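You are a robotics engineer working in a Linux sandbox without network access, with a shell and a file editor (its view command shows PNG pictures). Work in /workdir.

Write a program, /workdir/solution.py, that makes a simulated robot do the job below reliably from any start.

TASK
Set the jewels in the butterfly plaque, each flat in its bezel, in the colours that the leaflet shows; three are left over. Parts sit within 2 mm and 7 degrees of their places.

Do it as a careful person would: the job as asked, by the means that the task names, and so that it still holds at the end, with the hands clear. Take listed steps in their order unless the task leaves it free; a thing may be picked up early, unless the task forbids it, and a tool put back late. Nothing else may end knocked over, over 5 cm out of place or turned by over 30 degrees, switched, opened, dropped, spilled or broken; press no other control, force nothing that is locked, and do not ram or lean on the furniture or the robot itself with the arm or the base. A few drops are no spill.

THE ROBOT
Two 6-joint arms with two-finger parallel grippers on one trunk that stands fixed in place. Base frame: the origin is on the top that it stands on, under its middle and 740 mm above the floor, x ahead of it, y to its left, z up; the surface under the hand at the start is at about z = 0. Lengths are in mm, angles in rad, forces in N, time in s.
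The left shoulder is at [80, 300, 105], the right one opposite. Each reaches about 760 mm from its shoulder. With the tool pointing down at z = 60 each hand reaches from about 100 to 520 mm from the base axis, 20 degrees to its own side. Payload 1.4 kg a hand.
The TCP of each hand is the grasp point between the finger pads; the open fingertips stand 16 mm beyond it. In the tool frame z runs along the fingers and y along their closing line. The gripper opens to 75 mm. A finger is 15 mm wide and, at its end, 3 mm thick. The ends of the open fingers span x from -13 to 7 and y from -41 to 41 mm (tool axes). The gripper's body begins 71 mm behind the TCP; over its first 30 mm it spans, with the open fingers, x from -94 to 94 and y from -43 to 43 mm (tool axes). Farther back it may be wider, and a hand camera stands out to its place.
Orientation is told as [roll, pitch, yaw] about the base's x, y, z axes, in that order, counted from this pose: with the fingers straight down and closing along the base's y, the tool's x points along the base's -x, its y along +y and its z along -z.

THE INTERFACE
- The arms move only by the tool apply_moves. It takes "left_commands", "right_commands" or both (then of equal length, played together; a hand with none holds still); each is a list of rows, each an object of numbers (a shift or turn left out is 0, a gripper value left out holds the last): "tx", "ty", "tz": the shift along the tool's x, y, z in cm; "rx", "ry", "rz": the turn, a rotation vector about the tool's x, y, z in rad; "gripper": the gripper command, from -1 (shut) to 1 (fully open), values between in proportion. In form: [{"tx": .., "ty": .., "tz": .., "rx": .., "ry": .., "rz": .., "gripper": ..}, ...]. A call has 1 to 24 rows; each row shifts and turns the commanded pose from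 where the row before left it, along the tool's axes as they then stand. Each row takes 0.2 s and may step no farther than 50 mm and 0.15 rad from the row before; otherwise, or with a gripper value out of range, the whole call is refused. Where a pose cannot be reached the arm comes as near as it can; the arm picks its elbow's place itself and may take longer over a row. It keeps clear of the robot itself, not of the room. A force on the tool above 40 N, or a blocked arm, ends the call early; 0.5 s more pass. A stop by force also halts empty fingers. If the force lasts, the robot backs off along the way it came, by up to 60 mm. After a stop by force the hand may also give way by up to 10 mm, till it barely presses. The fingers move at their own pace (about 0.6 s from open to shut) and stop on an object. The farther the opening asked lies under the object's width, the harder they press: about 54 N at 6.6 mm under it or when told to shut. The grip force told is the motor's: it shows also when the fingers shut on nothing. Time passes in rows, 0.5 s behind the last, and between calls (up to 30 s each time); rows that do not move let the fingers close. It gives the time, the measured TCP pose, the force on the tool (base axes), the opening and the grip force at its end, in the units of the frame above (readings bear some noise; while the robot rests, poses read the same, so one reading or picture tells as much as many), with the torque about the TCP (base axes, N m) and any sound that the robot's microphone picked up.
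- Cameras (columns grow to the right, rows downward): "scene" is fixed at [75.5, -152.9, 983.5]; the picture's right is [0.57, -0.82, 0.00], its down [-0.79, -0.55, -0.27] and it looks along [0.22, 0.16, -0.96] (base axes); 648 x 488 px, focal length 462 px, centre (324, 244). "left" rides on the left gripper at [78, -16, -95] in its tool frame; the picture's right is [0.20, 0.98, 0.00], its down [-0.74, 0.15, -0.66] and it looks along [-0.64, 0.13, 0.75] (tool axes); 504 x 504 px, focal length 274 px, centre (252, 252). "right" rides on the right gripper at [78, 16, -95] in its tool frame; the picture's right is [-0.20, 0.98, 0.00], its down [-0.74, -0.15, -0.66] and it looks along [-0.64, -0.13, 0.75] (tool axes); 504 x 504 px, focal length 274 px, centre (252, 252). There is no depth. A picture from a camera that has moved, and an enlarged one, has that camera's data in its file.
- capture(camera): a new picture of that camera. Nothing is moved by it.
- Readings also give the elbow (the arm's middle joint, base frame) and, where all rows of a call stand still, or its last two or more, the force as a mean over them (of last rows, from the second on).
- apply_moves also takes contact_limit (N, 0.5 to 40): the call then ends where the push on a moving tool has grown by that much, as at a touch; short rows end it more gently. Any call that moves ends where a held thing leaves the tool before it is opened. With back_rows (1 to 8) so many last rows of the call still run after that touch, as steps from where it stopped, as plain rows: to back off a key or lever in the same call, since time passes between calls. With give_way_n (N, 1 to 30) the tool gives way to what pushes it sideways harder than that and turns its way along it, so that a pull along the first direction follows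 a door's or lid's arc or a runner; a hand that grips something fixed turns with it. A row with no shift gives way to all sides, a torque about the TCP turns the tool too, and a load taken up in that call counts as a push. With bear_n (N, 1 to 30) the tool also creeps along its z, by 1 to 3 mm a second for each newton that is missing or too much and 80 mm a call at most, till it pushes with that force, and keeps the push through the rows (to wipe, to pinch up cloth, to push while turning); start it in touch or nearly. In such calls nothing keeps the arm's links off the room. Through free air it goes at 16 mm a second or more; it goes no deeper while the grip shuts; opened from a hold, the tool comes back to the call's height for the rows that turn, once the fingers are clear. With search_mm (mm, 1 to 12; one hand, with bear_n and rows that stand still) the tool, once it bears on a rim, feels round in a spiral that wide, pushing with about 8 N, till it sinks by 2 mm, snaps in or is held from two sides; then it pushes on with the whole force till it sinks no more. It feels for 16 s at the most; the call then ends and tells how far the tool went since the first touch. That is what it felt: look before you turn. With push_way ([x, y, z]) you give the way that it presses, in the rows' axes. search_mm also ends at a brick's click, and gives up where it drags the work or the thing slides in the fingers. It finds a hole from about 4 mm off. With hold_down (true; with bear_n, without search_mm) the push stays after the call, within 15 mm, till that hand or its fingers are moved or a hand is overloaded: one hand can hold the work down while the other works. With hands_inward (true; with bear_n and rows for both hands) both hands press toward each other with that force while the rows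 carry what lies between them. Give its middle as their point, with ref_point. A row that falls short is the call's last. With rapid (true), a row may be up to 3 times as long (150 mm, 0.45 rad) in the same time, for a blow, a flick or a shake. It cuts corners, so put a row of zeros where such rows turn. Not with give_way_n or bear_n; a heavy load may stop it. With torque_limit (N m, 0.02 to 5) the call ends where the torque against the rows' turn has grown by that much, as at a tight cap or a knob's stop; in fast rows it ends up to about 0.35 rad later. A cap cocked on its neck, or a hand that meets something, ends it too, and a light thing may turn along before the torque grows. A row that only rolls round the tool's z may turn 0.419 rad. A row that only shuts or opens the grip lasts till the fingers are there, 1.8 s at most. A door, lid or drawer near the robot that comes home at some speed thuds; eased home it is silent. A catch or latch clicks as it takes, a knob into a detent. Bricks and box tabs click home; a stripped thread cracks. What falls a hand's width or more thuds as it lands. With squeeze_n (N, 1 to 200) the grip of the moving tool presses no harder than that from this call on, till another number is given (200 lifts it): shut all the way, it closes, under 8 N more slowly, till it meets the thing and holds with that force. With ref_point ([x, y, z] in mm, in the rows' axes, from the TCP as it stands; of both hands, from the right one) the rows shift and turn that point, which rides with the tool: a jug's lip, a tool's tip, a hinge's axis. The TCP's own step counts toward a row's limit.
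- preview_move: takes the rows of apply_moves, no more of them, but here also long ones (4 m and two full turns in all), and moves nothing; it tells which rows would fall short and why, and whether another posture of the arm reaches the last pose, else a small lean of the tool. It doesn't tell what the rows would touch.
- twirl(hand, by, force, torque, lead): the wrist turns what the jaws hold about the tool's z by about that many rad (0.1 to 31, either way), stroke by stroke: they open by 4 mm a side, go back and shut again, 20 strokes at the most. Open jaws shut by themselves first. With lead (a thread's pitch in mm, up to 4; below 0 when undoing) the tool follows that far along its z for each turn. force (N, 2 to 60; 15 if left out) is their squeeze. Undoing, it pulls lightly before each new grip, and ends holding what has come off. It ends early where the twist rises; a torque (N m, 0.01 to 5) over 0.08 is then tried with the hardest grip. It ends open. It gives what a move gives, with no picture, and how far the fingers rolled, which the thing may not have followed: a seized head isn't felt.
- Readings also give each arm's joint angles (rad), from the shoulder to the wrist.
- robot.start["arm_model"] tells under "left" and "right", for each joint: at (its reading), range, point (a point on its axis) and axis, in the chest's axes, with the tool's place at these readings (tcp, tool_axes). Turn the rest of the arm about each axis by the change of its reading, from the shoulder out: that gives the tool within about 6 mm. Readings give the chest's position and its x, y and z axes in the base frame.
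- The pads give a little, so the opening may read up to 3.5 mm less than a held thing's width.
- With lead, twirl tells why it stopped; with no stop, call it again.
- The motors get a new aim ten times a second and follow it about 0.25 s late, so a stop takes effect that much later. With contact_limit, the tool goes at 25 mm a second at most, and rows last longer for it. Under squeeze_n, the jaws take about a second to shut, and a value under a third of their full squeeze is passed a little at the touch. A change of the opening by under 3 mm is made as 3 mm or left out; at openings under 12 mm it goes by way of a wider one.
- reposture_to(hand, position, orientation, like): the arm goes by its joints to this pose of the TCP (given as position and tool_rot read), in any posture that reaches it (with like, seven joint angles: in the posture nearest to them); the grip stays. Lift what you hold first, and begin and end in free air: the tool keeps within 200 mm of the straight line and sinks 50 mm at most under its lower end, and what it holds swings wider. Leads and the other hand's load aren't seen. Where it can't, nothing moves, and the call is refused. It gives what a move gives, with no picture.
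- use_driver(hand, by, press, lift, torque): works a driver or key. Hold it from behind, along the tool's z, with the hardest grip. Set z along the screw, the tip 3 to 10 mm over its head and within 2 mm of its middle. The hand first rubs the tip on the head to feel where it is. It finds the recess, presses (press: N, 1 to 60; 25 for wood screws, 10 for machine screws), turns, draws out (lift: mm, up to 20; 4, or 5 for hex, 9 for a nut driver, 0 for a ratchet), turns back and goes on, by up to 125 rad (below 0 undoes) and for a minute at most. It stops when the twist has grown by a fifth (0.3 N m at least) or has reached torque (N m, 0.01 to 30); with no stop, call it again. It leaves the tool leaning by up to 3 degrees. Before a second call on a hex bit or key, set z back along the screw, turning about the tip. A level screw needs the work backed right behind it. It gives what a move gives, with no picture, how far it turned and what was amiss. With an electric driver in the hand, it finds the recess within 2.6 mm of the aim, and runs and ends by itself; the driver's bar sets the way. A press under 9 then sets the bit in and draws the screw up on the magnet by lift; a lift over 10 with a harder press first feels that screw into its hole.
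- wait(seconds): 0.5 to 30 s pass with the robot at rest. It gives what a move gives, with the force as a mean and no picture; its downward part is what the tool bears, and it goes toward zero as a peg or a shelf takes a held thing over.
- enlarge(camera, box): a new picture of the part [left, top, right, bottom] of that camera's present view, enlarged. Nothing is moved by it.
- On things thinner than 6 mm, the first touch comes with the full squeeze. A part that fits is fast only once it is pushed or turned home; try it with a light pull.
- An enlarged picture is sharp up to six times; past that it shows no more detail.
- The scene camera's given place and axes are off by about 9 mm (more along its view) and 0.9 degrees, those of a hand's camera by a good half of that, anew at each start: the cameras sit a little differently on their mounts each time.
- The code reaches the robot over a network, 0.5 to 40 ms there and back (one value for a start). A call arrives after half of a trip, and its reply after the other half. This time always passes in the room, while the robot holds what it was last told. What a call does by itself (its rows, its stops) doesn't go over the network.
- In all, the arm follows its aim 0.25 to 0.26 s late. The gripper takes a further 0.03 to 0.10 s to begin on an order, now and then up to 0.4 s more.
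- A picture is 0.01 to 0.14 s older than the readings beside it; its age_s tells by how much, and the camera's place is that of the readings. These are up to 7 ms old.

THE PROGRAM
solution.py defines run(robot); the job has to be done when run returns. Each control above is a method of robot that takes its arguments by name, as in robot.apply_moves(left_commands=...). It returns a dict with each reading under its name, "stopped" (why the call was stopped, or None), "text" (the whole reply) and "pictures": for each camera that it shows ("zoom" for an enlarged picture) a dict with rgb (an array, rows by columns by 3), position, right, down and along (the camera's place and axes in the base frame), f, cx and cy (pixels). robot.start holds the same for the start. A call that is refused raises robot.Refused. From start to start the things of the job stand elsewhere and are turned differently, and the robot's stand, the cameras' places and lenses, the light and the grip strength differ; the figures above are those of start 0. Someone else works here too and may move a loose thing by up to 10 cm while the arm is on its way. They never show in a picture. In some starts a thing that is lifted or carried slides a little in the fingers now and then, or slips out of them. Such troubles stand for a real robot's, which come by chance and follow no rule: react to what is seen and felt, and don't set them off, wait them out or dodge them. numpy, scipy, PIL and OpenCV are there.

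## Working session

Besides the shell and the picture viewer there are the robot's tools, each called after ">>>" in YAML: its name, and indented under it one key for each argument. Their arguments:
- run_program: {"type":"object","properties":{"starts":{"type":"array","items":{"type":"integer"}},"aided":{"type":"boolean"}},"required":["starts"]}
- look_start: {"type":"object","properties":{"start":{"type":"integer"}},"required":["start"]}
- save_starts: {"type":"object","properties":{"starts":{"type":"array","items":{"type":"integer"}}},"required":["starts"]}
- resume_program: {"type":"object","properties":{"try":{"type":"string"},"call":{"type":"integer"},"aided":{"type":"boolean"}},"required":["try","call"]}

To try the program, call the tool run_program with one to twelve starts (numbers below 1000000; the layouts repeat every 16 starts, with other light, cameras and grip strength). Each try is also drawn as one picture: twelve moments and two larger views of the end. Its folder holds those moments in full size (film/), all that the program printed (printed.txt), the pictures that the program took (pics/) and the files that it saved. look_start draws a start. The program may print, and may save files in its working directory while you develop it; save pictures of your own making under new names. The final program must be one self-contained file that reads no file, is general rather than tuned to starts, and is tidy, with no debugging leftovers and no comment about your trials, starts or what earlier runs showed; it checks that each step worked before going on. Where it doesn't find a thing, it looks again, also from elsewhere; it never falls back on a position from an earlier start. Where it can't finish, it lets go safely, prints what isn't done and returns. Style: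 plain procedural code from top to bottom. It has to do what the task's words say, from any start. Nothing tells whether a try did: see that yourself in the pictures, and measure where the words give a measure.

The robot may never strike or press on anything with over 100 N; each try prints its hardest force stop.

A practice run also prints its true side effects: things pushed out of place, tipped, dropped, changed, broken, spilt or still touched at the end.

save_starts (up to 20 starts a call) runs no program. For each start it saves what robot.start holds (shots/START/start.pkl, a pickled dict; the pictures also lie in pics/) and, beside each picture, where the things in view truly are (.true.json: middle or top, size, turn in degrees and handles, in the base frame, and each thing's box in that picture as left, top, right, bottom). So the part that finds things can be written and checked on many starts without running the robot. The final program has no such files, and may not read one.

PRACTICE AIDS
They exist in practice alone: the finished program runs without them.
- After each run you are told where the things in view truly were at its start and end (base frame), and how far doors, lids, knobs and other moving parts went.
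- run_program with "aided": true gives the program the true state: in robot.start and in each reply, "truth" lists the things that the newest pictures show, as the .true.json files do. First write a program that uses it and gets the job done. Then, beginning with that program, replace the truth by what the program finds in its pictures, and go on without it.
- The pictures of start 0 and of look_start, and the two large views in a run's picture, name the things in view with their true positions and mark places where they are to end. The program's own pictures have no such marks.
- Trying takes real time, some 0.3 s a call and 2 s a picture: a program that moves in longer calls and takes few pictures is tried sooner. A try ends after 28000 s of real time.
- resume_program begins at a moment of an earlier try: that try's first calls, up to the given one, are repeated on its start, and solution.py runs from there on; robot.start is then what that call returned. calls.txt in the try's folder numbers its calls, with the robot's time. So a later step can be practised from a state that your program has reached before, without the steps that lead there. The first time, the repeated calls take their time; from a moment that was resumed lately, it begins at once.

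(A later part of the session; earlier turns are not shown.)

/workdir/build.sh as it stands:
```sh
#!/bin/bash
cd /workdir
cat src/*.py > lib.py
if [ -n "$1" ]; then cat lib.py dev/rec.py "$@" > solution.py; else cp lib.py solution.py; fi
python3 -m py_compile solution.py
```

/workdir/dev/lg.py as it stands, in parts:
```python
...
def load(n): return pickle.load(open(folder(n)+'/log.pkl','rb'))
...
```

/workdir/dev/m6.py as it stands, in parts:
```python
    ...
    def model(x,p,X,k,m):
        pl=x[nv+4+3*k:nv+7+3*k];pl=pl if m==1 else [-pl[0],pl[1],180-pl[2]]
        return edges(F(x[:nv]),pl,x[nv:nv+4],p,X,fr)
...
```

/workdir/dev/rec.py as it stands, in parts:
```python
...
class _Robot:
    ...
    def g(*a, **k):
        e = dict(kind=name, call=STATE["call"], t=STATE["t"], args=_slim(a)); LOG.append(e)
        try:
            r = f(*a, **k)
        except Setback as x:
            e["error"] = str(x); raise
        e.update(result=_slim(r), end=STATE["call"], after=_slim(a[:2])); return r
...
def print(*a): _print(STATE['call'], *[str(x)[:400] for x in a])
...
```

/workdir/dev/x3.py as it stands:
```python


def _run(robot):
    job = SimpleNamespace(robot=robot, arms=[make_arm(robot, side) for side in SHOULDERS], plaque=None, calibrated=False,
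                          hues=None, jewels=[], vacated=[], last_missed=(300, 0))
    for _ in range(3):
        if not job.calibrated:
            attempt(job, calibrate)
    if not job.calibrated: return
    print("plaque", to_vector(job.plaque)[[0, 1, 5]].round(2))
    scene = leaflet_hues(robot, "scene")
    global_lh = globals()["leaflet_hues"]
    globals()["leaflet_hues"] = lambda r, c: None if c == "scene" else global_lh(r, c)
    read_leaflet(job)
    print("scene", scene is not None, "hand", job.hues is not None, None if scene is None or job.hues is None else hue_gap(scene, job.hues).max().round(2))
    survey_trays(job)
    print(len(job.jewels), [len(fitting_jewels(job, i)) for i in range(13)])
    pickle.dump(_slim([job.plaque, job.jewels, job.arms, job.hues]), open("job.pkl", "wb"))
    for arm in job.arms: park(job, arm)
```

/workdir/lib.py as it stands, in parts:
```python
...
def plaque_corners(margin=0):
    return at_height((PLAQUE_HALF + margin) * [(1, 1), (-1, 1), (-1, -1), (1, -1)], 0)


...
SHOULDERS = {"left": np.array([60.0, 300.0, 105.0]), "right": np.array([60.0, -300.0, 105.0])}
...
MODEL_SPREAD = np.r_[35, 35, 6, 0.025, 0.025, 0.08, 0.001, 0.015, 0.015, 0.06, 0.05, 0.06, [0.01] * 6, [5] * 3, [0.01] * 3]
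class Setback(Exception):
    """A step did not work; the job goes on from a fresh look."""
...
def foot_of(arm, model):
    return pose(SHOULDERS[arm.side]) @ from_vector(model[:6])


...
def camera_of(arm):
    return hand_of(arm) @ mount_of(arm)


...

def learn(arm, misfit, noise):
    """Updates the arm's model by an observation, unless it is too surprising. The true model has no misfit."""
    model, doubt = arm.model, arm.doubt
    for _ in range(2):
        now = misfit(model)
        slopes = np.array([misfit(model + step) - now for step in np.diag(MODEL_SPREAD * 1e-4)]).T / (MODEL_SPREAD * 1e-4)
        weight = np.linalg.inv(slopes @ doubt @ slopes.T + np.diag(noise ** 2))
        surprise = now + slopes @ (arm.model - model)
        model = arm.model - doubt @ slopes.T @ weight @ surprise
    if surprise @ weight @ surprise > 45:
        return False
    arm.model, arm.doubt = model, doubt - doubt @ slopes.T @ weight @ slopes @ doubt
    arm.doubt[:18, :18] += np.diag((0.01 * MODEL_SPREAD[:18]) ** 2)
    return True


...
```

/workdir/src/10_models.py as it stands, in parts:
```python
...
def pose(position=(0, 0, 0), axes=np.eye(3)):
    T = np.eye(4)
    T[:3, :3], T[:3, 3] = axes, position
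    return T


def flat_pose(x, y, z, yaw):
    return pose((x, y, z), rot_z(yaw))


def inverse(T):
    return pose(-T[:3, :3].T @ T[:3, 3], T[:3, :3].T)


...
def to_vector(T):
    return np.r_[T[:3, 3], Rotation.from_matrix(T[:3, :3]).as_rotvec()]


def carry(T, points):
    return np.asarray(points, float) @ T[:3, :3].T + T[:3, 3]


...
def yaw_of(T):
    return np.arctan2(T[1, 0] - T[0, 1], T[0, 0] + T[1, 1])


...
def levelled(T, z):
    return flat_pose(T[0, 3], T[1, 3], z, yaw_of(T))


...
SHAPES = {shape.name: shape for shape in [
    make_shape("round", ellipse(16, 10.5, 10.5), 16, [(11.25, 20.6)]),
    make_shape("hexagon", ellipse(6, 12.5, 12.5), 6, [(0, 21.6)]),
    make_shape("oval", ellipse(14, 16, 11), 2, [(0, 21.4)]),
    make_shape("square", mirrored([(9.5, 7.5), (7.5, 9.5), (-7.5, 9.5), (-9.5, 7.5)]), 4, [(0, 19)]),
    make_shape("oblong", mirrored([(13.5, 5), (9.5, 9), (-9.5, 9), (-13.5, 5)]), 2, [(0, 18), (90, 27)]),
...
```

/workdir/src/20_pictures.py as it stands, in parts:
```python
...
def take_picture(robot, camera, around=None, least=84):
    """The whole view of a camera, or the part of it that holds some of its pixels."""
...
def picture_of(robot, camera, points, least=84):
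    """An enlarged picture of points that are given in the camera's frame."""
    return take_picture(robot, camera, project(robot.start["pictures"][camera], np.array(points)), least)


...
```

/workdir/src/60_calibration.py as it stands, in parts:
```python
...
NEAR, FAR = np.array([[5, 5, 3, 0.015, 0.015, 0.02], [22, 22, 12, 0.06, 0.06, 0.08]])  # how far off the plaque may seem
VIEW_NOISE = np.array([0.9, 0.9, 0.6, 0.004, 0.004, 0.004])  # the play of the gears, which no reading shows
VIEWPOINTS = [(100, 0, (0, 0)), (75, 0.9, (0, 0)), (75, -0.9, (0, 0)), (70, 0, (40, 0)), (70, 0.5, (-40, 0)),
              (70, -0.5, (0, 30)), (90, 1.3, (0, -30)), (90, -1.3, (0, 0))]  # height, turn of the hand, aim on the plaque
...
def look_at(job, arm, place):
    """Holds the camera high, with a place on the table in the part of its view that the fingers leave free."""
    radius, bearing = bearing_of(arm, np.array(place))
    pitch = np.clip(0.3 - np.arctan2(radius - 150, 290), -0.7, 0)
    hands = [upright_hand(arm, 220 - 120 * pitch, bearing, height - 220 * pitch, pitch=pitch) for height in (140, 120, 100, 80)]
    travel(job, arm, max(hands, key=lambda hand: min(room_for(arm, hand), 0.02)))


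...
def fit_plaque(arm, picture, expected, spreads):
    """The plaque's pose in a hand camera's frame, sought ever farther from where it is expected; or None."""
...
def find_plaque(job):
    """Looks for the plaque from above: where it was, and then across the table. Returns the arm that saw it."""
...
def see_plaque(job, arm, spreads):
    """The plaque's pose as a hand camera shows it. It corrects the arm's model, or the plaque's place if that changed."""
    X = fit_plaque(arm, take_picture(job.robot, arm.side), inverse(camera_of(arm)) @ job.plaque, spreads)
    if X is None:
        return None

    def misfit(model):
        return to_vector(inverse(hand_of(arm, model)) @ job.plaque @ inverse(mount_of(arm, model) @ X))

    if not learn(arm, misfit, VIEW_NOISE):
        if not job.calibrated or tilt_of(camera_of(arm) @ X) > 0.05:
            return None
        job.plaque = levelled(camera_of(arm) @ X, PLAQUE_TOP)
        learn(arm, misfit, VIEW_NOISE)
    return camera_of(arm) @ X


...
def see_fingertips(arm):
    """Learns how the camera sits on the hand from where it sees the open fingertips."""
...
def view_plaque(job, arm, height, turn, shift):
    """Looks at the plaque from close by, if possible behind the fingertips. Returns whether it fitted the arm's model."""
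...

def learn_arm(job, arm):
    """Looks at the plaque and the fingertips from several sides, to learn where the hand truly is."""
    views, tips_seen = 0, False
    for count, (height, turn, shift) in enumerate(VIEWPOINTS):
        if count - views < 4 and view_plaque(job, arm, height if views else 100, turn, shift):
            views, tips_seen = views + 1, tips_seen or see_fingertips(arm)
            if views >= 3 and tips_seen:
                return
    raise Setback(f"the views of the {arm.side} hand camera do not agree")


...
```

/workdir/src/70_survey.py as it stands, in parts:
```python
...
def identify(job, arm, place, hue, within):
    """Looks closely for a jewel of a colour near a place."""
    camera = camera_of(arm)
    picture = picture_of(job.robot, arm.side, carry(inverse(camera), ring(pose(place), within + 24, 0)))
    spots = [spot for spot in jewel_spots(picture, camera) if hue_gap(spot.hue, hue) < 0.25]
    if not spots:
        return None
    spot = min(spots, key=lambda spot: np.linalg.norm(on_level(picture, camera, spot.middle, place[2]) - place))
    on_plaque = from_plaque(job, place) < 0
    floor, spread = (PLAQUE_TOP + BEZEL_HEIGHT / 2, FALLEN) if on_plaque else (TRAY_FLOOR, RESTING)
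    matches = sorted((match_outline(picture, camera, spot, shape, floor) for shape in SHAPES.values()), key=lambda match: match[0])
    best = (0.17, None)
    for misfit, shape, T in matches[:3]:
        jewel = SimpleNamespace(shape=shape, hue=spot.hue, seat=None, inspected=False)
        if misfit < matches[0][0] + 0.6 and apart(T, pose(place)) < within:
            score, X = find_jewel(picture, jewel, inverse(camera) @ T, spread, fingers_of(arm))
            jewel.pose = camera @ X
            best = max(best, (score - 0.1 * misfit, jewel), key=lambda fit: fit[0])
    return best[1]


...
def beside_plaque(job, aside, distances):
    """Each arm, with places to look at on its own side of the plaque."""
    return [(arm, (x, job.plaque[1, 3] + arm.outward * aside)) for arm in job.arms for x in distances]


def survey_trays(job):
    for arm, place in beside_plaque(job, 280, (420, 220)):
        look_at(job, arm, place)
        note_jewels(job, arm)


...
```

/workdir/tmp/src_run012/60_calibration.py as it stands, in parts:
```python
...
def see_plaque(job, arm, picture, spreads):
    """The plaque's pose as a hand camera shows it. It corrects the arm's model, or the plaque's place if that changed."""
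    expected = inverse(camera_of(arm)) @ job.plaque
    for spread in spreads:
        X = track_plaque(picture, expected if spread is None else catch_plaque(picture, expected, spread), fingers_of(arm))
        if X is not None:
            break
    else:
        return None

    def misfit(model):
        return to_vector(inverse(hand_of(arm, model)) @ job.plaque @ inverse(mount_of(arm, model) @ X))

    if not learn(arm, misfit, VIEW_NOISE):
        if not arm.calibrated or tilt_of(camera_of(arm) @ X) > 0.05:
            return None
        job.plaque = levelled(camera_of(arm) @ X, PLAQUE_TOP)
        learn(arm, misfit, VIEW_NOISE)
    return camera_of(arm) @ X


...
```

>>> run_program:
  starts: [28,136,140,163,128,118,109,103,106,145]

```text
start 28: the program ran to its end; ended at 78 s after 62 calls; force stops 0; side effects: none; picture: runs/018_start28/film.png
truly, at the start (base frame, mm): butterfly plaque middle [291.0, -73.0, 12.0], turned -11.0 degrees; yellow round jewel middle [372.0, 177.0, 12.0], turned -11.0 degrees; red oblong jewel middle [346.0, -336.0, 12.0], turned 3.0 degrees; blue marquise jewel middle [414.0, -401.0, 12.0], turned 14.0 degrees; purple teardrop jewel middle [350.0, -404.0, 12.0], turned -13.0 degrees; pink round jewel middle [306.0, 179.0, 12.0], turned -27.0 degrees; teal hexagon jewel middle [412.0, -333.0, 12.0], turned 22.0 degrees; green oval jewel middle [374.0, 245.0, 12.0], turned 10.0 degrees; orange square jewel middle [308.0, 247.0, 12.0], turned -1.0 degrees; purple teardrop jewel middle [545.0, -328.0, 12.0], turned 24.0 degrees; pink round jewel middle [242.0, 249.0, 12.0], turned 2.0 degrees; teal hexagon jewel middle [546.0, -396.0, 12.0], turned 36.0 degrees; green oval jewel middle [438.0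, 175.0, 12.0], turned -22.0 degrees; orange square jewel middle [478.0, -331.0, 12.0], turned 6.0 degrees; blue round jewel middle [440.0, 243.0, 12.0], turned -3.0 degrees; jewel tray middle [446.0, -366.0, 5.0], turned -88.0 degrees
truly, at the end (base frame, mm): butterfly plaque middle [291.0, -73.0, 12.0], turned -11.0 degrees; yellow round jewel middle [372.0, 177.0, 12.0], turned -11.0 degrees; red oblong jewel middle [346.0, -336.0, 12.0], turned 3.0 degrees; blue marquise jewel middle [414.0, -401.0, 12.0], turned 14.0 degrees; purple teardrop jewel middle [350.0, -404.0, 12.0], turned -13.0 degrees; pink round jewel middle [306.0, 179.0, 12.0], turned -27.0 degrees; teal hexagon jewel middle [412.0, -333.0, 12.0], turned 22.0 degrees; green oval jewel middle [374.0, 245.0, 12.0], turned 10.0 degrees; orange square jewel middle [308.0, 247.0, 12.0], turned -1.0 degrees; purple teardrop jewel middle [545.0, -328.0, 12.0], turned 24.0 degrees; pink round jewel middle [242.0, 249.0, 12.0], turned 2.0 degrees; teal hexagon jewel middle [546.0, -396.0, 12.0], turned 36.0 degrees; green oval jewel middle [438.0, 175.0, 12.0], turned -22.0 degrees; orange square jewel middle [478.0, -331.0, 12.0], turned 6.0 degrees; jewel tray middle [340.0, 212.0, 5.0], turned -92.0 degrees; pink oval jewel middle [240.0, 181.0, 12.0], turned -12.0 degrees
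29 plaque [ 2.9302e+02 -7.1710e+01 -2.2000e-01]
34 scene True hand True 0.01
61 16 [1, 1, 1, 2, 2, 2, 2, 2, 2, 2, 2, 2, 2]
62 calls 62 robot time 78.4 real 137 cpu 25

start 136: the program ran to its end; ended at 70 s after 57 calls; force stops 0; side effects: none; picture: runs/018_start136/film.png
truly, at the start (base frame, mm): butterfly plaque middle [294.0, 226.0, 12.0], turned -10.0 degrees; yellow round jewel middle [290.0, 448.0, 12.0], turned -23.0 degrees; blue marquise jewel middle [301.0, -62.0, 12.0], turned 7.0 degrees; pink round jewel middle [226.0, 464.0, 12.0], turned -39.0 degrees; teal hexagon jewel middle [306.0, 6.0, 12.0], turned 15.0 degrees; green oval jewel middle [307.0, 514.0, 12.0], turned -2.0 degrees; orange square jewel middle [243.0, 530.0, 12.0], turned -13.0 degrees; purple teardrop jewel middle [440.0, -5.0, 12.0], turned 17.0 degrees; pink round jewel middle [179.0, 546.0, 12.0], turned -11.0 degrees; teal hexagon jewel middle [432.0, -73.0, 12.0], turned 29.0 degrees; green oval jewel middle [354.0, 432.0, 12.0], turned -35.0 degrees; orange square jewel middle [372.0, 0.0, 12.0], turned -1.0 degrees; blue round jewel middle [371.0, 498.0, 12.0], turned -15.0 degrees; leaflet middle [630.0, 203.0, 133.0], turned -90.0 degrees; green teardrop jewel middle [368.0, -67.0, 12.0], turned 2.0 degrees; jewel tray middle [266.0, 489.0, 5.0], turned -104.0 degrees
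truly, at the end (base frame, mm): butterfly plaque middle [294.0, 226.0, 12.0], turned -10.0 degrees; yellow round jewel middle [290.0, 448.0, 12.0], turned -23.0 degrees; red oblong jewel middle [241.0, 11.0, 12.0], turned -4.0 degrees; blue marquise jewel middle [301.0, -62.0, 12.0], turned 7.0 degrees; purple teardrop jewel middle [237.0, -57.0, 12.0], turned -21.0 degrees; pink round jewel middle [226.0, 464.0, 12.0], turned -39.0 degrees; teal hexagon jewel middle [306.0, 6.0, 12.0], turned 15.0 degrees; green oval jewel middle [307.0, 514.0, 12.0], turned -2.0 degrees; orange square jewel middle [243.0, 530.0, 12.0], turned -13.0 degrees; purple teardrop jewel middle [440.0, -5.0, 12.0], turned 17.0 degrees; pink round jewel middle [179.0, 546.0, 12.0], turned -11.0 degrees; teal hexagon jewel middle [432.0, -73.0, 12.0], turned 29.0 degrees; green oval jewel middle [354.0, 432.0, 12.0], turned -35.0 degrees; orange square jewel middle [372.0, 0.0, 12.0], turned -1.0 degrees; pink oval jewel middle [162.0, 480.0, 12.0], turned -24.0 degrees; jewel tray middle [266.0, 489.0, 5.0], turned -104.0 degrees
25 plaque [ 3.0258e+02  2.2897e+02 -6.0000e-02]
31 scene True hand True 0.05
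56 16 [1, 1, 1, 2, 2, 2, 2, 2, 2, 2, 2, 2, 2]
57 calls 57 robot time 70.2 real 129 cpu 21

start 140: the program ran to its end; ended at 80 s after 62 calls; force stops 0; side effects: none; picture: runs/018_start140/film.png
truly, at the start (base frame, mm): butterfly plaque middle [291.0, -73.0, 12.0], turned -11.0 degrees; yellow round jewel middle [372.0, 177.0, 12.0], turned -11.0 degrees; red oblong jewel middle [346.0, -336.0, 12.0], turned 3.0 degrees; blue marquise jewel middle [414.0, -401.0, 12.0], turned 14.0 degrees; purple teardrop jewel middle [350.0, -404.0, 12.0], turned -13.0 degrees; pink round jewel middle [306.0, 179.0, 12.0], turned -27.0 degrees; teal hexagon jewel middle [412.0, -333.0, 12.0], turned 22.0 degrees; green oval jewel middle [374.0, 245.0, 12.0], turned 10.0 degrees; orange square jewel middle [308.0, 247.0, 12.0], turned -1.0 degrees; purple teardrop jewel middle [545.0, -328.0, 12.0], turned 24.0 degrees; pink round jewel middle [242.0, 249.0, 12.0], turned 2.0 degrees; teal hexagon jewel middle [546.0, -396.0, 12.0], turned 36.0 degrees; green oval jewel middle [438.0, 175.0, 12.0], turned -22.0 degrees; orange square jewel middle [478.0, -331.0, 12.0], turned 6.0 degrees; blue round jewel middle [440.0, 243.0, 12.0], turned -3.0 degrees; jewel tray middle [446.0, -366.0, 5.0], turned -88.0 degrees
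truly, at the end (base frame, mm): butterfly plaque middle [291.0, -73.0, 12.0], turned -11.0 degrees; yellow round jewel middle [372.0, 177.0, 12.0], turned -11.0 degrees; red oblong jewel middle [346.0, -336.0, 12.0], turned 3.0 degrees; blue marquise jewel middle [414.0, -401.0, 12.0], turned 14.0 degrees; purple teardrop jewel middle [350.0, -404.0, 12.0], turned -13.0 degrees; pink round jewel middle [306.0, 179.0, 12.0], turned -27.0 degrees; teal hexagon jewel middle [412.0, -333.0, 12.0], turned 22.0 degrees; green oval jewel middle [374.0, 245.0, 12.0], turned 10.0 degrees; orange square jewel middle [308.0, 247.0, 12.0], turned -1.0 degrees; purple teardrop jewel middle [545.0, -328.0, 12.0], turned 24.0 degrees; pink round jewel middle [242.0, 249.0, 12.0], turned 2.0 degrees; teal hexagon jewel middle [546.0, -396.0, 12.0], turned 36.0 degrees; green oval jewel middle [438.0, 175.0, 12.0], turned -22.0 degrees; orange square jewel middle [478.0, -331.0, 12.0], turned 6.0 degrees; jewel tray middle [340.0, 212.0, 5.0], turned -92.0 degrees; blue round jewel middle [440.0, 243.0, 12.0], turned -3.0 degrees
25 plaque [ 2.7762e+02 -8.2640e+01 -2.1000e-01]
31 scene True hand True 0.04
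61 16 [1, 1, 1, 2, 2, 2, 2, 2, 2, 2, 2, 2, 2]
62 calls 62 robot time 80.5 real 144 cpu 27

start 163: the program ran to its end; ended at 73 s after 59 calls; force stops 0; side effects: none; picture: runs/018_start163/film.png
truly, at the start (base frame, mm): butterfly plaque middle [240.0, 63.0, 12.0], turned -84.0 degrees; yellow round jewel middle [318.0, 273.0, 12.0], turned -9.0 degrees; red oblong jewel middle [192.0, -168.0, 12.0], turned -2.0 degrees; blue marquise jewel middle [254.0, -239.0, 12.0], turned 9.0 degrees; purple teardrop jewel middle [190.0, -236.0, 12.0], turned -19.0 degrees; pink round jewel middle [252.0, 273.0, 12.0], turned -25.0 degrees; teal hexagon jewel middle [258.0, -171.0, 12.0], turned 17.0 degrees; green oval jewel middle [317.0, 341.0, 12.0], turned 13.0 degrees; orange square jewel middle [251.0, 341.0, 12.0], turned 1.0 degrees; purple teardrop jewel middle [391.0, -177.0, 12.0], turned 19.0 degrees; pink round jewel middle [185.0, 340.0, 12.0], turned 4.0 degrees; teal hexagon jewel middle [386.0, -245.0, 12.0], turned 31.0 degrees; green oval jewel middle [384.0, 274.0, 12.0], turned -20.0 degrees; orange square jewel middle [324.0, -174.0, 12.0], turned 1.0 degrees; blue round jewel middle [383.0, 342.0, 12.0], turned -1.0 degrees; green teardrop jewel middle [322.0, -242.0, 12.0], turned 4.0 degrees
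truly, at the end (base frame, mm): butterfly plaque middle [240.0, 63.0, 12.0], turned -84.0 degrees; yellow round jewel middle [318.0, 273.0, 12.0], turned -9.0 degrees; red oblong jewel middle [192.0, -168.0, 12.0], turned -2.0 degrees; blue marquise jewel middle [254.0, -239.0, 12.0], turned 9.0 degrees; purple teardrop jewel middle [190.0, -236.0, 12.0], turned -19.0 degrees; pink round jewel middle [252.0, 273.0, 12.0], turned -25.0 degrees; teal hexagon jewel middle [258.0, -171.0, 12.0], turned 17.0 degrees; green oval jewel middle [317.0, 341.0, 12.0], turned 13.0 degrees; orange square jewel middle [251.0, 341.0, 12.0], turned 1.0 degrees; purple teardrop jewel middle [391.0, -177.0, 12.0], turned 19.0 degrees; pink round jewel middle [185.0, 340.0, 12.0], turned 4.0 degrees; teal hexagon jewel middle [386.0, -245.0, 12.0], turned 31.0 degrees; green oval jewel middle [384.0, 274.0, 12.0], turned -20.0 degrees; orange square jewel middle [324.0, -174.0, 12.0], turned 1.0 degrees; green teardrop jewel middle [322.0, -242.0, 12.0], turned 4.0 degrees; jewel tray middle [289.0, -207.0, 5.0], turned -93.0 degrees
25 plaque [257.09  64.69  -1.44]
30 scene True hand True 0.02
58 14 [1, 1, 1, 2, 2, 1, 1, 2, 2, 2, 2, 2, 2]
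59 calls 59 robot time 73.1 real 138 cpu 28

start 128: the program ran to its end; ended at 77 s after 59 calls; force stops 0; side effects: none; picture: runs/018_start128/film.png
truly, at the start (base frame, mm): butterfly plaque middle [329.0, 122.0, 12.0], turned -17.0 degrees; yellow round jewel middle [328.0, 346.0, 12.0], turned -22.0 degrees; red oblong jewel middle [195.0, -167.0, 12.0], turned 6.0 degrees; blue marquise jewel middle [267.0, -229.0, 12.0], turned 17.0 degrees; purple teardrop jewel middle [203.0, -235.0, 12.0], turned -10.0 degrees; pink round jewel middle [263.0, 360.0, 12.0], turned -38.0 degrees; teal hexagon jewel middle [261.0, -161.0, 12.0], turned 26.0 degrees; green oval jewel middle [342.0, 413.0, 12.0], turned 0.0 degrees; orange square jewel middle [278.0, 427.0, 12.0], turned -12.0 degrees; purple teardrop jewel middle [394.0, -148.0, 12.0], turned 28.0 degrees; pink round jewel middle [214.0, 441.0, 12.0], turned -9.0 degrees; teal hexagon jewel middle [399.0, -216.0, 12.0], turned 39.0 degrees; green oval jewel middle [392.0, 332.0, 12.0], turned -33.0 degrees; orange square jewel middle [327.0, -155.0, 12.0], turned 9.0 degrees; green teardrop jewel middle [335.0, -222.0, 12.0], turned 12.0 degrees; blue round jewel middle [407.0, 398.0, 12.0], turned -14.0 degrees
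truly, at the end (base frame, mm): butterfly plaque middle [329.0, 122.0, 12.0], turned -17.0 degrees; yellow round jewel middle [328.0, 346.0, 12.0], turned -22.0 degrees; red oblong jewel middle [195.0, -167.0, 12.0], turned 6.0 degrees; blue marquise jewel middle [267.0, -229.0, 12.0], turned 17.0 degrees; purple teardrop jewel middle [203.0, -235.0, 12.0], turned -10.0 degrees; pink round jewel middle [263.0, 360.0, 12.0], turned -38.0 degrees; teal hexagon jewel middle [261.0, -161.0, 12.0], turned 26.0 degrees; green oval jewel middle [342.0, 413.0, 12.0], turned 0.0 degrees; orange square jewel middle [278.0, 427.0, 12.0], turned -12.0 degrees; purple teardrop jewel middle [394.0, -148.0, 12.0], turned 28.0 degrees; pink round jewel middle [214.0, 441.0, 12.0], turned -9.0 degrees; green oval jewel middle [392.0, 332.0, 12.0], turned -33.0 degrees; orange square jewel middle [327.0, -155.0, 12.0], turned 9.0 degrees; green teardrop jewel middle [335.0, -222.0, 12.0], turned 12.0 degrees; jewel tray middle [303.0, 386.0, 5.0], turned -102.0 degrees; pink oval jewel middle [199.0, 375.0, 12.0], turned -23.0 degrees
25 plaque [ 3.2491e+02  1.2405e+02 -2.4000e-01]
30 scene True hand True 0.03
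58 16 [1, 1, 1, 2, 2, 2, 2, 2, 2, 2, 2, 2, 2]
59 calls 59 robot time 76.8 real 146 cpu 29

start 118: the program ran to its end; ended at 75 s after 59 calls; force stops 0; side effects: none; picture: runs/018_start118/film.png
truly, at the start (base frame, mm): butterfly plaque middle [335.0, 202.0, 12.0], turned -89.0 degrees; yellow round jewel middle [339.0, 445.0, 12.0], turned -9.0 degrees; red oblong jewel middle [180.0, -14.0, 12.0], turned -20.0 degrees; blue marquise jewel middle [219.0, -101.0, 12.0], turned -9.0 degrees; purple teardrop jewel middle [158.0, -79.0, 12.0], turned -36.0 degrees; pink round jewel middle [273.0, 444.0, 12.0], turned -25.0 degrees; teal hexagon jewel middle [242.0, -37.0, 12.0], turned 0.0 degrees; green oval jewel middle [338.0, 513.0, 12.0], turned 12.0 degrees; orange square jewel middle [272.0, 512.0, 12.0], turned 1.0 degrees; purple teardrop jewel middle [368.0, -83.0, 12.0], turned 2.0 degrees; pink round jewel middle [206.0, 512.0, 12.0], turned 4.0 degrees; teal hexagon jewel middle [342.0, -147.0, 12.0], turned 13.0 degrees; green oval jewel middle [405.0, 445.0, 12.0], turned -20.0 degrees; orange square jewel middle [304.0, -60.0, 12.0], turned -17.0 degrees; pink oval jewel middle [207.0, 444.0, 12.0], turned -10.0 degrees; jewel tray middle [306.0, 479.0, 5.0], turned -90.0 degrees
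truly, at the end (base frame, mm): butterfly plaque middle [335.0, 202.0, 12.0], turned -89.0 degrees; yellow round jewel middle [339.0, 445.0, 12.0], turned -9.0 degrees; red oblong jewel middle [180.0, -14.0, 12.0], turned -20.0 degrees; blue marquise jewel middle [219.0, -101.0, 12.0], turned -9.0 degrees; purple teardrop jewel middle [158.0, -79.0, 12.0], turned -36.0 degrees; pink round jewel middle [273.0, 444.0, 12.0], turned -25.0 degrees; teal hexagon jewel middle [242.0, -37.0, 12.0], turned 0.0 degrees; green oval jewel middle [338.0, 513.0, 12.0], turned 12.0 degrees; orange square jewel middle [272.0, 512.0, 12.0], turned 1.0 degrees; purple teardrop jewel middle [368.0, -83.0, 12.0], turned 2.0 degrees; pink round jewel middle [206.0, 512.0, 12.0], turned 4.0 degrees; teal hexagon jewel middle [342.0, -147.0, 12.0], turned 13.0 degrees; green oval jewel middle [405.0, 445.0, 12.0], turned -20.0 degrees; orange square jewel middle [304.0, -60.0, 12.0], turned -17.0 degrees; pink oval jewel middle [207.0, 444.0, 12.0], turned -10.0 degrees; jewel tray middle [306.0, 479.0, 5.0], turned -90.0 degrees
25 plaque [326.5  200.38  -1.51]
30 scene True hand True 0.05
58 16 [1, 1, 1, 2, 2, 2, 2, 2, 2, 2, 2, 2, 2]
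59 calls 59 robot time 75.5 real 133 cpu 24

start 109: the program ran to its end; ended at 69 s after 57 calls; force stops 0; side effects: none; picture: runs/018_start109/film.png
truly, at the start (base frame, mm): butterfly plaque middle [352.0, 217.0, 12.0], turned -86.0 degrees; yellow round jewel middle [333.0, 442.0, 12.0], turned -19.0 degrees; red oblong jewel middle [135.0, -74.0, 12.0], turned 20.0 degrees; blue marquise jewel middle [220.0, -116.0, 12.0], turned 31.0 degrees; purple teardrop jewel middle [159.0, -138.0, 12.0], turned 4.0 degrees; pink round jewel middle [268.0, 453.0, 12.0], turned -35.0 degrees; teal hexagon jewel middle [197.0, -52.0, 12.0], turned 40.0 degrees; green oval jewel middle [344.0, 509.0, 12.0], turned 3.0 degrees; orange square jewel middle [279.0, 520.0, 12.0], turned -9.0 degrees; purple teardrop jewel middle [323.0, -7.0, 12.0], turned 42.0 degrees; pink round jewel middle [214.0, 530.0, 12.0], turned -6.0 degrees; teal hexagon jewel middle [344.0, -73.0, 12.0], turned 53.0 degrees; green oval jewel middle [398.0, 431.0, 12.0], turned -30.0 degrees; orange square jewel middle [259.0, -30.0, 12.0], turned 23.0 degrees; pink oval jewel middle [203.0, 463.0, 12.0], turned -20.0 degrees; jewel tray middle [306.0, 481.0, 5.0], turned -99.0 degrees
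truly, at the end (base frame, mm): butterfly plaque middle [352.0, 217.0, 12.0], turned -86.0 degrees; yellow round jewel middle [333.0, 442.0, 12.0], turned -19.0 degrees; red oblong jewel middle [135.0, -74.0, 12.0], turned 20.0 degrees; blue marquise jewel middle [220.0, -116.0, 12.0], turned 31.0 degrees; purple teardrop jewel middle [159.0, -138.0, 12.0], turned 4.0 degrees; pink round jewel middle [268.0, 453.0, 12.0], turned -35.0 degrees; teal hexagon jewel middle [197.0, -52.0, 12.0], turned 40.0 degrees; green oval jewel middle [344.0, 509.0, 12.0], turned 3.0 degrees; orange square jewel middle [279.0, 520.0, 12.0], turned -9.0 degrees; purple teardrop jewel middle [323.0, -7.0, 12.0], turned 42.0 degrees; pink round jewel middle [214.0, 530.0, 12.0], turned -6.0 degrees; teal hexagon jewel middle [344.0, -73.0, 12.0], turned 53.0 degrees; green oval jewel middle [398.0, 431.0, 12.0], turned -30.0 degrees; orange square jewel middle [259.0, -30.0, 12.0], turned 23.0 degrees; pink oval jewel middle [203.0, 463.0, 12.0], turned -20.0 degrees; jewel tray middle [306.0, 481.0, 5.0], turned -99.0 degrees
25 plaque [352.02 218.04  -1.43]
30 scene True hand True 0.06
56 16 [1, 1, 1, 2, 2, 2, 2, 2, 2, 2, 2, 2, 2]
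57 calls 57 robot time 69.3 real 121 cpu 18

start 103: the program ran to its end; ended at 72 s after 58 calls; force stops 0; side effects: none; picture: runs/018_start103/film.png
truly, at the start (base frame, mm): butterfly plaque middle [224.0, -10.0, 12.0], turned 18.0 degrees; yellow round jewel middle [335.0, 297.0, 12.0], turned 20.0 degrees; red oblong jewel middle [184.0, -213.0, 12.0], turned 0.0 degrees; blue marquise jewel middle [249.0, -282.0, 12.0], turned 10.0 degrees; purple teardrop jewel middle [184.0, -281.0, 12.0], turned -17.0 degrees; pink round jewel middle [278.0, 265.0, 12.0], turned 4.0 degrees; teal hexagon jewel middle [250.0, -214.0, 12.0], turned 19.0 degrees; green oval jewel middle [302.0, 356.0, 12.0], turned 41.0 degrees; orange square jewel middle [244.0, 324.0, 12.0], turned 30.0 degrees; purple teardrop jewel middle [384.0, -216.0, 12.0], turned 21.0 degrees; pink round jewel middle [187.0, 292.0, 12.0], turned 33.0 degrees; teal hexagon jewel middle [381.0, -285.0, 12.0], turned 32.0 degrees; green oval jewel middle [393.0, 329.0, 12.0], turned 8.0 degrees; orange square jewel middle [316.0, -216.0, 12.0], turned 3.0 degrees; green teardrop jewel middle [316.0, -283.0, 12.0], turned 5.0 degrees; blue round jewel middle [360.0, 388.0, 12.0], turned 28.0 degrees
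truly, at the end (base frame, mm): butterfly plaque middle [224.0, -10.0, 12.0], turned 18.0 degrees; yellow round jewel middle [335.0, 297.0, 12.0], turned 20.0 degrees; red oblong jewel middle [184.0, -213.0, 12.0], turned 0.0 degrees; blue marquise jewel middle [249.0, -282.0, 12.0], turned 10.0 degrees; purple teardrop jewel middle [184.0, -281.0, 12.0], turned -17.0 degrees; pink round jewel middle [278.0, 265.0, 12.0], turned 4.0 degrees; teal hexagon jewel middle [250.0, -214.0, 12.0], turned 19.0 degrees; green oval jewel middle [302.0, 356.0, 12.0], turned 41.0 degrees; orange square jewel middle [244.0, 324.0, 12.0], turned 30.0 degrees; purple teardrop jewel middle [384.0, -216.0, 12.0], turned 21.0 degrees; pink round jewel middle [187.0, 292.0, 12.0], turned 33.0 degrees; teal hexagon jewel middle [381.0, -285.0, 12.0], turned 32.0 degrees; green oval jewel middle [393.0, 329.0, 12.0], turned 8.0 degrees; orange square jewel middle [316.0, -216.0, 12.0], turned 3.0 degrees; jewel tray middle [290.0, 310.0, 5.0], turned -61.0 degrees; green teardrop jewel middle [316.0, -283.0, 12.0], turned 5.0 degrees
25 plaque [227.4  -14.18   0.34]
31 scene True hand True 0.01
57 13 [1, 0, 1, 2, 2, 1, 1, 1, 1, 2, 2, 2, 2]
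58 calls 58 robot time 72.2 real 132 cpu 21

start 106: the program ran to its end; ended at 68 s after 56 calls; force stops 0; side effects: none; picture: runs/018_start106/film.png
truly, at the start (base frame, mm): butterfly plaque middle [212.0, 4.0, 12.0], turned 179.0 degrees; yellow round jewel middle [366.0, 224.0, 12.0], turned -5.0 degrees; red oblong jewel middle [274.0, -183.0, 12.0], turned -5.0 degrees; blue marquise jewel middle [332.0, -258.0, 12.0], turned 6.0 degrees; purple teardrop jewel middle [268.0, -252.0, 12.0], turned -22.0 degrees; pink round jewel middle [300.0, 219.0, 12.0], turned -21.0 degrees; teal hexagon jewel middle [339.0, -190.0, 12.0], turned 14.0 degrees; green oval jewel middle [361.0, 292.0, 12.0], turned 16.0 degrees; orange square jewel middle [295.0, 287.0, 12.0], turned 5.0 degrees; purple teardrop jewel middle [472.0, -203.0, 12.0], turned 16.0 degrees; pink round jewel middle [230.0, 282.0, 12.0], turned 8.0 degrees; teal hexagon jewel middle [464.0, -271.0, 12.0], turned 28.0 degrees; green oval jewel middle [432.0, 229.0, 12.0], turned -17.0 degrees; orange square jewel middle [405.0, -197.0, 12.0], turned -2.0 degrees; blue round jewel middle [427.0, 297.0, 12.0], turned 3.0 degrees; green teardrop jewel middle [400.0, -265.0, 12.0], turned 1.0 degrees
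truly, at the end (base frame, mm): butterfly plaque middle [212.0, 4.0, 12.0], turned 179.0 degrees; yellow round jewel middle [366.0, 224.0, 12.0], turned -5.0 degrees; red oblong jewel middle [274.0, -183.0, 12.0], turned -5.0 degrees; blue marquise jewel middle [332.0, -258.0, 12.0], turned 6.0 degrees; purple teardrop jewel middle [268.0, -252.0, 12.0], turned -22.0 degrees; pink round jewel middle [300.0, 219.0, 12.0], turned -21.0 degrees; teal hexagon jewel middle [339.0, -190.0, 12.0], turned 14.0 degrees; green oval jewel middle [361.0, 292.0, 12.0], turned 16.0 degrees; orange square jewel middle [295.0, 287.0, 12.0], turned 5.0 degrees; purple teardrop jewel middle [472.0, -203.0, 12.0], turned 16.0 degrees; pink round jewel middle [230.0, 282.0, 12.0], turned 8.0 degrees; teal hexagon jewel middle [464.0, -271.0, 12.0], turned 28.0 degrees; green oval jewel middle [432.0, 229.0, 12.0], turned -17.0 degrees; orange square jewel middle [405.0, -197.0, 12.0], turned -2.0 degrees; jewel tray middle [331.0, 256.0, 5.0], turned -86.0 degrees; green teardrop jewel middle [400.0, -265.0, 12.0], turned 1.0 degrees
25 plaque [228.16   1.09  -3.14]
30 scene True hand True 0.02
55 16 [1, 1, 1, 2, 2, 2, 2, 2, 2, 2, 2, 2, 2]
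56 calls 56 robot time 67.7 real 130 cpu 22

start 145: the program ran to its end; ended at 70 s after 55 calls; force stops 0; side effects: none; picture: runs/018_start145/film.png
truly, at the start (base frame, mm): butterfly plaque middle [336.0, 9.0, 12.0], turned 85.0 degrees; yellow round jewel middle [372.0, 282.0, 12.0], turned -1.0 degrees; red oblong jewel middle [191.0, -295.0, 12.0], turned 21.0 degrees; blue marquise jewel middle [277.0, -336.0, 12.0], turned 31.0 degrees; purple teardrop jewel middle [216.0, -359.0, 12.0], turned 4.0 degrees; pink round jewel middle [307.0, 272.0, 12.0], turned -17.0 degrees; teal hexagon jewel middle [253.0, -272.0, 12.0], turned 40.0 degrees; green oval jewel middle [362.0, 349.0, 12.0], turned 20.0 degrees; orange square jewel middle [297.0, 339.0, 12.0], turned 9.0 degrees; purple teardrop jewel middle [379.0, -226.0, 12.0], turned 42.0 degrees; pink round jewel middle [231.0, 330.0, 12.0], turned 12.0 degrees; teal hexagon jewel middle [401.0, -291.0, 12.0], turned 54.0 degrees; green oval jewel middle [437.0, 291.0, 12.0], turned -12.0 degrees; orange square jewel middle [316.0, -250.0, 12.0], turned 24.0 degrees; blue round jewel middle [427.0, 359.0, 12.0], turned 7.0 degrees; jewel tray middle [334.0, 310.0, 5.0], turned -82.0 degrees
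truly, at the end (base frame, mm): butterfly plaque middle [336.0, 9.0, 12.0], turned 85.0 degrees; yellow round jewel middle [372.0, 282.0, 12.0], turned -1.0 degrees; red oblong jewel middle [191.0, -295.0, 12.0], turned 21.0 degrees; blue marquise jewel middle [277.0, -336.0, 12.0], turned 31.0 degrees; purple teardrop jewel middle [216.0, -359.0, 12.0], turned 4.0 degrees; pink round jewel middle [307.0, 272.0, 12.0], turned -17.0 degrees; teal hexagon jewel middle [253.0, -272.0, 12.0], turned 40.0 degrees; green oval jewel middle [362.0, 349.0, 12.0], turned 20.0 degrees; orange square jewel middle [297.0, 339.0, 12.0], turned 9.0 degrees; purple teardrop jewel middle [379.0, -226.0, 12.0], turned 42.0 degrees; pink round jewel middle [231.0, 330.0, 12.0], turned 12.0 degrees; teal hexagon jewel middle [401.0, -291.0, 12.0], turned 54.0 degrees; green oval jewel middle [437.0, 291.0, 12.0], turned -12.0 degrees; orange square jewel middle [316.0, -250.0, 12.0], turned 24.0 degrees; green teardrop jewel middle [340.0, -313.0, 12.0], turned 26.0 degrees; jewel tray middle [334.0, 310.0, 5.0], turned -82.0 degrees
25 plaque [317.42   6.78   1.53]
30 scene True hand True 0.05
54 13 [1, 0, 1, 2, 2, 1, 1, 2, 2, 2, 2, 2, 2]
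55 calls 55 robot time 70.0 real 131 cpu 24
```

```bash
cd /workdir; cd dev; cat > sv.py <<'E'
from lg import *
for f in sorted(glob.glob(f'../runs/{int(sys.argv[1]):03d}_*')):
    s=int(f.split('start')[1]);P,J,A,H=pickle.load(open(f+'/job.pkl','rb'))
    T=pickle.load(open(f'../tmp/layout{s%16}.pkl','rb'))
    pl=[t for t in T if 'plaque' in t['name']][0];Pt=flat_pose(*pl['centre'][:2],20,np.radians(pl['yaw']))
    tj=np.array([t['centre'] for t in T if t['name'].endswith('jewel')])
    E={1:[],-1:[]}
    for j in J:
        p=carry(Pt@inverse(P)@j['pose'],[*SHAPES[j['shape']].outline.max(0)/2+SHAPES[j['shape']].outline.min(0)/2,8]);d=p-tj[np.linalg.norm(tj-p,axis=1).argmin()]
        if np.linalg.norm(d[:2])<45: E[int(np.sign(p[1]-pl['centre'][1]))].append(d)
    print(s,len(J),'yaw err %.1f'%np.degrees(yaw_of(inverse(Pt)@P)),'L',np.mean(E[1],0).round(),np.std(E[1],0).round(),'R',np.mean(E[-1],0).round(),np.std(E[-1],0).round(),'base',[ (a['model'][[0,1,5]]*[1,1,57]).round().tolist() for a in A])
E
python sv.py 18; python - <<'E'
from lg import *
import collections
G=[];B=[]
for f in sorted(glob.glob('../runs/018_*')):
    n='18/'+f.split('start')[1];L=load(n)
    for i,e in enumerate(L):
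        if e['kind']=='identify':
            sc=[x['result'][0] for x in L[i+1:i+8] if x['kind']=='find_jewel' and x['call']==e['end']]
            (B if e['result'] is None else G).append((round(float(max(sc,default=0)),2),n,e['end'],e['args'][2][:2].round().tolist()))
print(sorted(G)[:8],np.median([g[0] for g in G]));print(len(B),sorted(B)[-10:])
E
```

```text
103 13 yaw err 1.4 L [ 6.  2. -2.] [0. 1. 1.] R [ 5. -4. -0.] [1. 0. 1.] base [[-1.0, -0.0, 0.0], [13.0, -13.0, 2.0]]
106 16 yaw err 1.2 L [ 2.  3. -1.] [1. 1. 1.] R [ 4. -5.  6.] [1. 1. 2.] base [[-0.0, -0.0, 0.0], [26.0, -10.0, 0.0]]
109 16 yaw err 3.9 L [17.  7.  2.] [2. 6. 1.] R [-4. -2. -2.] [1. 4. 1.] base [[0.0, -3.0, 0.0], [11.0, -17.0, 3.0]]
118 16 yaw err 2.5 L [11.  3.  2.] [1. 4. 1.] R [-3. -2. -2.] [0. 2. 1.] base [[1.0, -2.0, 0.0], [-6.0, -17.0, 2.0]]
128 16 yaw err 3.3 L [11.  5.  2.] [1. 3. 1.] R [ 3. -2. -0.] [1. 1. 1.] base [[-2.0, -5.0, 1.0], [12.0, -15.0, 4.0]]
136 16 yaw err 6.7 L [20.  2.  4.] [21. 11.  1.] R [-6. -3.  1.] [1. 2. 1.] base [[-2.0, -6.0, 2.0], [57.0, -19.0, 5.0]]
140 16 yaw err -0.9 L [2. 5. 1.] [1. 1. 0.] R [10. -2.  4.] [1. 0. 1.] base [[2.0, 1.0, -0.0], [-13.0, -12.0, 1.0]]
145 13 yaw err 2.5 L [8. 5. 2.] [1. 0. 1.] R [ 9. -1.  1.] [0. 1. 1.] base [[-6.0, -5.0, 1.0], [-7.0, -23.0, 5.0]]
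163 14 yaw err 1.4 L [ 2.  5. -1.] [0. 1. 1.] R [12. -2.  4.] [2. 0. 1.] base [[-1.0, -1.0, 0.0], [40.0, -8.0, 3.0]]
28 16 yaw err -1.7 L [ 2.  8. -0.] [1. 2. 1.] R [13. -0.  6.] [2. 1. 1.] base [[20.0, 14.0, -1.0], [1.0, -1.0, 0.0]]
[(0.32, '18/163', 52, [428.0, -240.0]), (0.33, '18/106', 37, [435.0, 301.0]), (0.33, '18/163', 51, [426.0, -173.0]), (0.34, '18/106', 36, [441.0, 235.0]), (0.34, '18/128', 36, [396.0, 408.0]), (0.36, '18/106', 41, [242.0, 281.0]), (0.36, '18/118', 37, [393.0, 515.0]), (0.36, '18/163', 43, [264.0, 281.0])] 0.49
22 [(0.16, '18/128', 38, [581.0, 314.0]), (0.16, '18/140', 39, [582.0, 95.0]), (0.16, '18/145', 37, [576.0, 90.0]), (0.17, '18/128', 37, [588.0, 234.0]), (0.17, '18/128', 52, [591.0, -21.0]), (0.18, '18/103', 53, [593.0, -164.0]), (0.18, '18/163', 36, [562.0, 102.0]), (0.18, '18/163', 38, [582.0, 185.0]), (0.19, '18/118', 39, [591.0, 393.0]), (0.21, '18/163', 39, [593.0, 206.0])]
```

```bash
cd /workdir; cat > dev/ed.py <<'E'
def sub(path,a,b):
    path='/workdir/src/'+path
    s=open(path).read();assert s.count(a)==1,(path,a,s.count(a));open(path,'w').write(s.replace(a,b))
def cut(path,a,b,new):
    path='/workdir/src/'+path
    s=open(path).read();i=s.index(a);j=s.index(b,i) if b else len(s);open(path,'w').write(s[:i]+new+s[j:])
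E
cd dev; python - <<'E'
from ed import *
f='60_calibration.py'
sub(f,'pitch = np.clip(0.3 - np.arctan2(radius - 150, 290), -0.7, 0)','pitch = np.clip(0.3 - np.arctan2(radius - 170, 250), -0.7, 0.2)')
sub(f,'''    X = fit_plaque(arm, take_picture(job.robot, arm.side), inverse(camera_of(arm)) @ job.plaque, spreads)
''','''    expected = inverse(camera_of(arm)) @ job.plaque
    X = fit_plaque(arm, picture_of(job.robot, arm.side, carry(expected, plaque_corners(45))), expected, spreads)
''')
sub(f,'''    if not learn(arm, misfit, VIEW_NOISE):
''','''    noise = VIEW_NOISE * max(np.linalg.norm(X[:3, 3]) / 220, 1)
    if not learn(arm, misfit, noise):
''')
sub(f,'''        learn(arm, misfit, VIEW_NOISE)
    return''','''        learn(arm, misfit, noise)
    return''')
cut(f,'VIEWPOINTS = ','\n\n','''VIEWPOINTS = [(80, 0.9, (60, 0)), (80, -0.9, (-60, 0)), (70, 0, (0, 40)), (70, 0, (0, -40)), (70, 0.5, (-40, 0)),
              (70, -0.5, (40, 0)), (90, 1.3, (0, 0)), (90, -1.3, (0, 0))]  # height, turn of the hand, aim on the plaque''')
cut(f,'def learn_arm',None,'''def view_from_above(job, arm):
    look_at(job, arm, job.plaque[:2, 3])
    return see_plaque(job, arm, [FAR, FAR / 2, FAR * 1.6]) is not None


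def learn_arm(job, arm):
    """Looks at the plaque and the fingertips from several sides, to learn where the hand truly is."""
    views, tips_seen = view_from_above(job, arm), False
    for count, (height, turn, shift) in enumerate(VIEWPOINTS):
        if count - views < 3 and view_plaque(job, arm, height if views else 100, turn, shift):
            views, tips_seen = views + 1, tips_seen or see_fingertips(arm)
            if views >= 4 and tips_seen:
                return
    raise Setback(f"the views of the {arm.side} hand camera do not agree")


def calibrate(job):
    """Finds the plaque and learns both arms' models. The first view is repeated to tell that the plaque lay still."""
    for arm in job.arms:
        arm.model, arm.doubt = np.zeros(len(MODEL_SPREAD)), np.diag(MODEL_SPREAD ** 2)
    first = find_plaque(job)
    learn_arm(job, first)
    foot = foot_of(first, first.model)
    shift = pose(SHOULDERS[first.side]) @ inverse(levelled(foot, SHOULDERS[first.side][2]))
    job.plaque, first.model[:6] = shift @ job.plaque, to_vector(pose(-SHOULDERS[first.side]) @ shift @ foot)
    learn_arm(job, next(arm for arm in job.arms if arm is not first))
    if not view_from_above(job, first):
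        raise Setback("the plaque did not lie still")
    job.calibrated = True
''')
f='70_survey.py'
sub(f,'beside_plaque(job, 280, (420, 220))','beside_plaque(job, 280, (420, 280, 150))')
sub(f,'best = (0.17, None)','best = (0.2, None)')
E
cd ..; sed -i 's/    scene = leaflet_hues(robot, "scene")/    scene = None/; /global_lh/d' dev/x3.py; ./build.sh dev/x3.py
```

```text
(no output)
```

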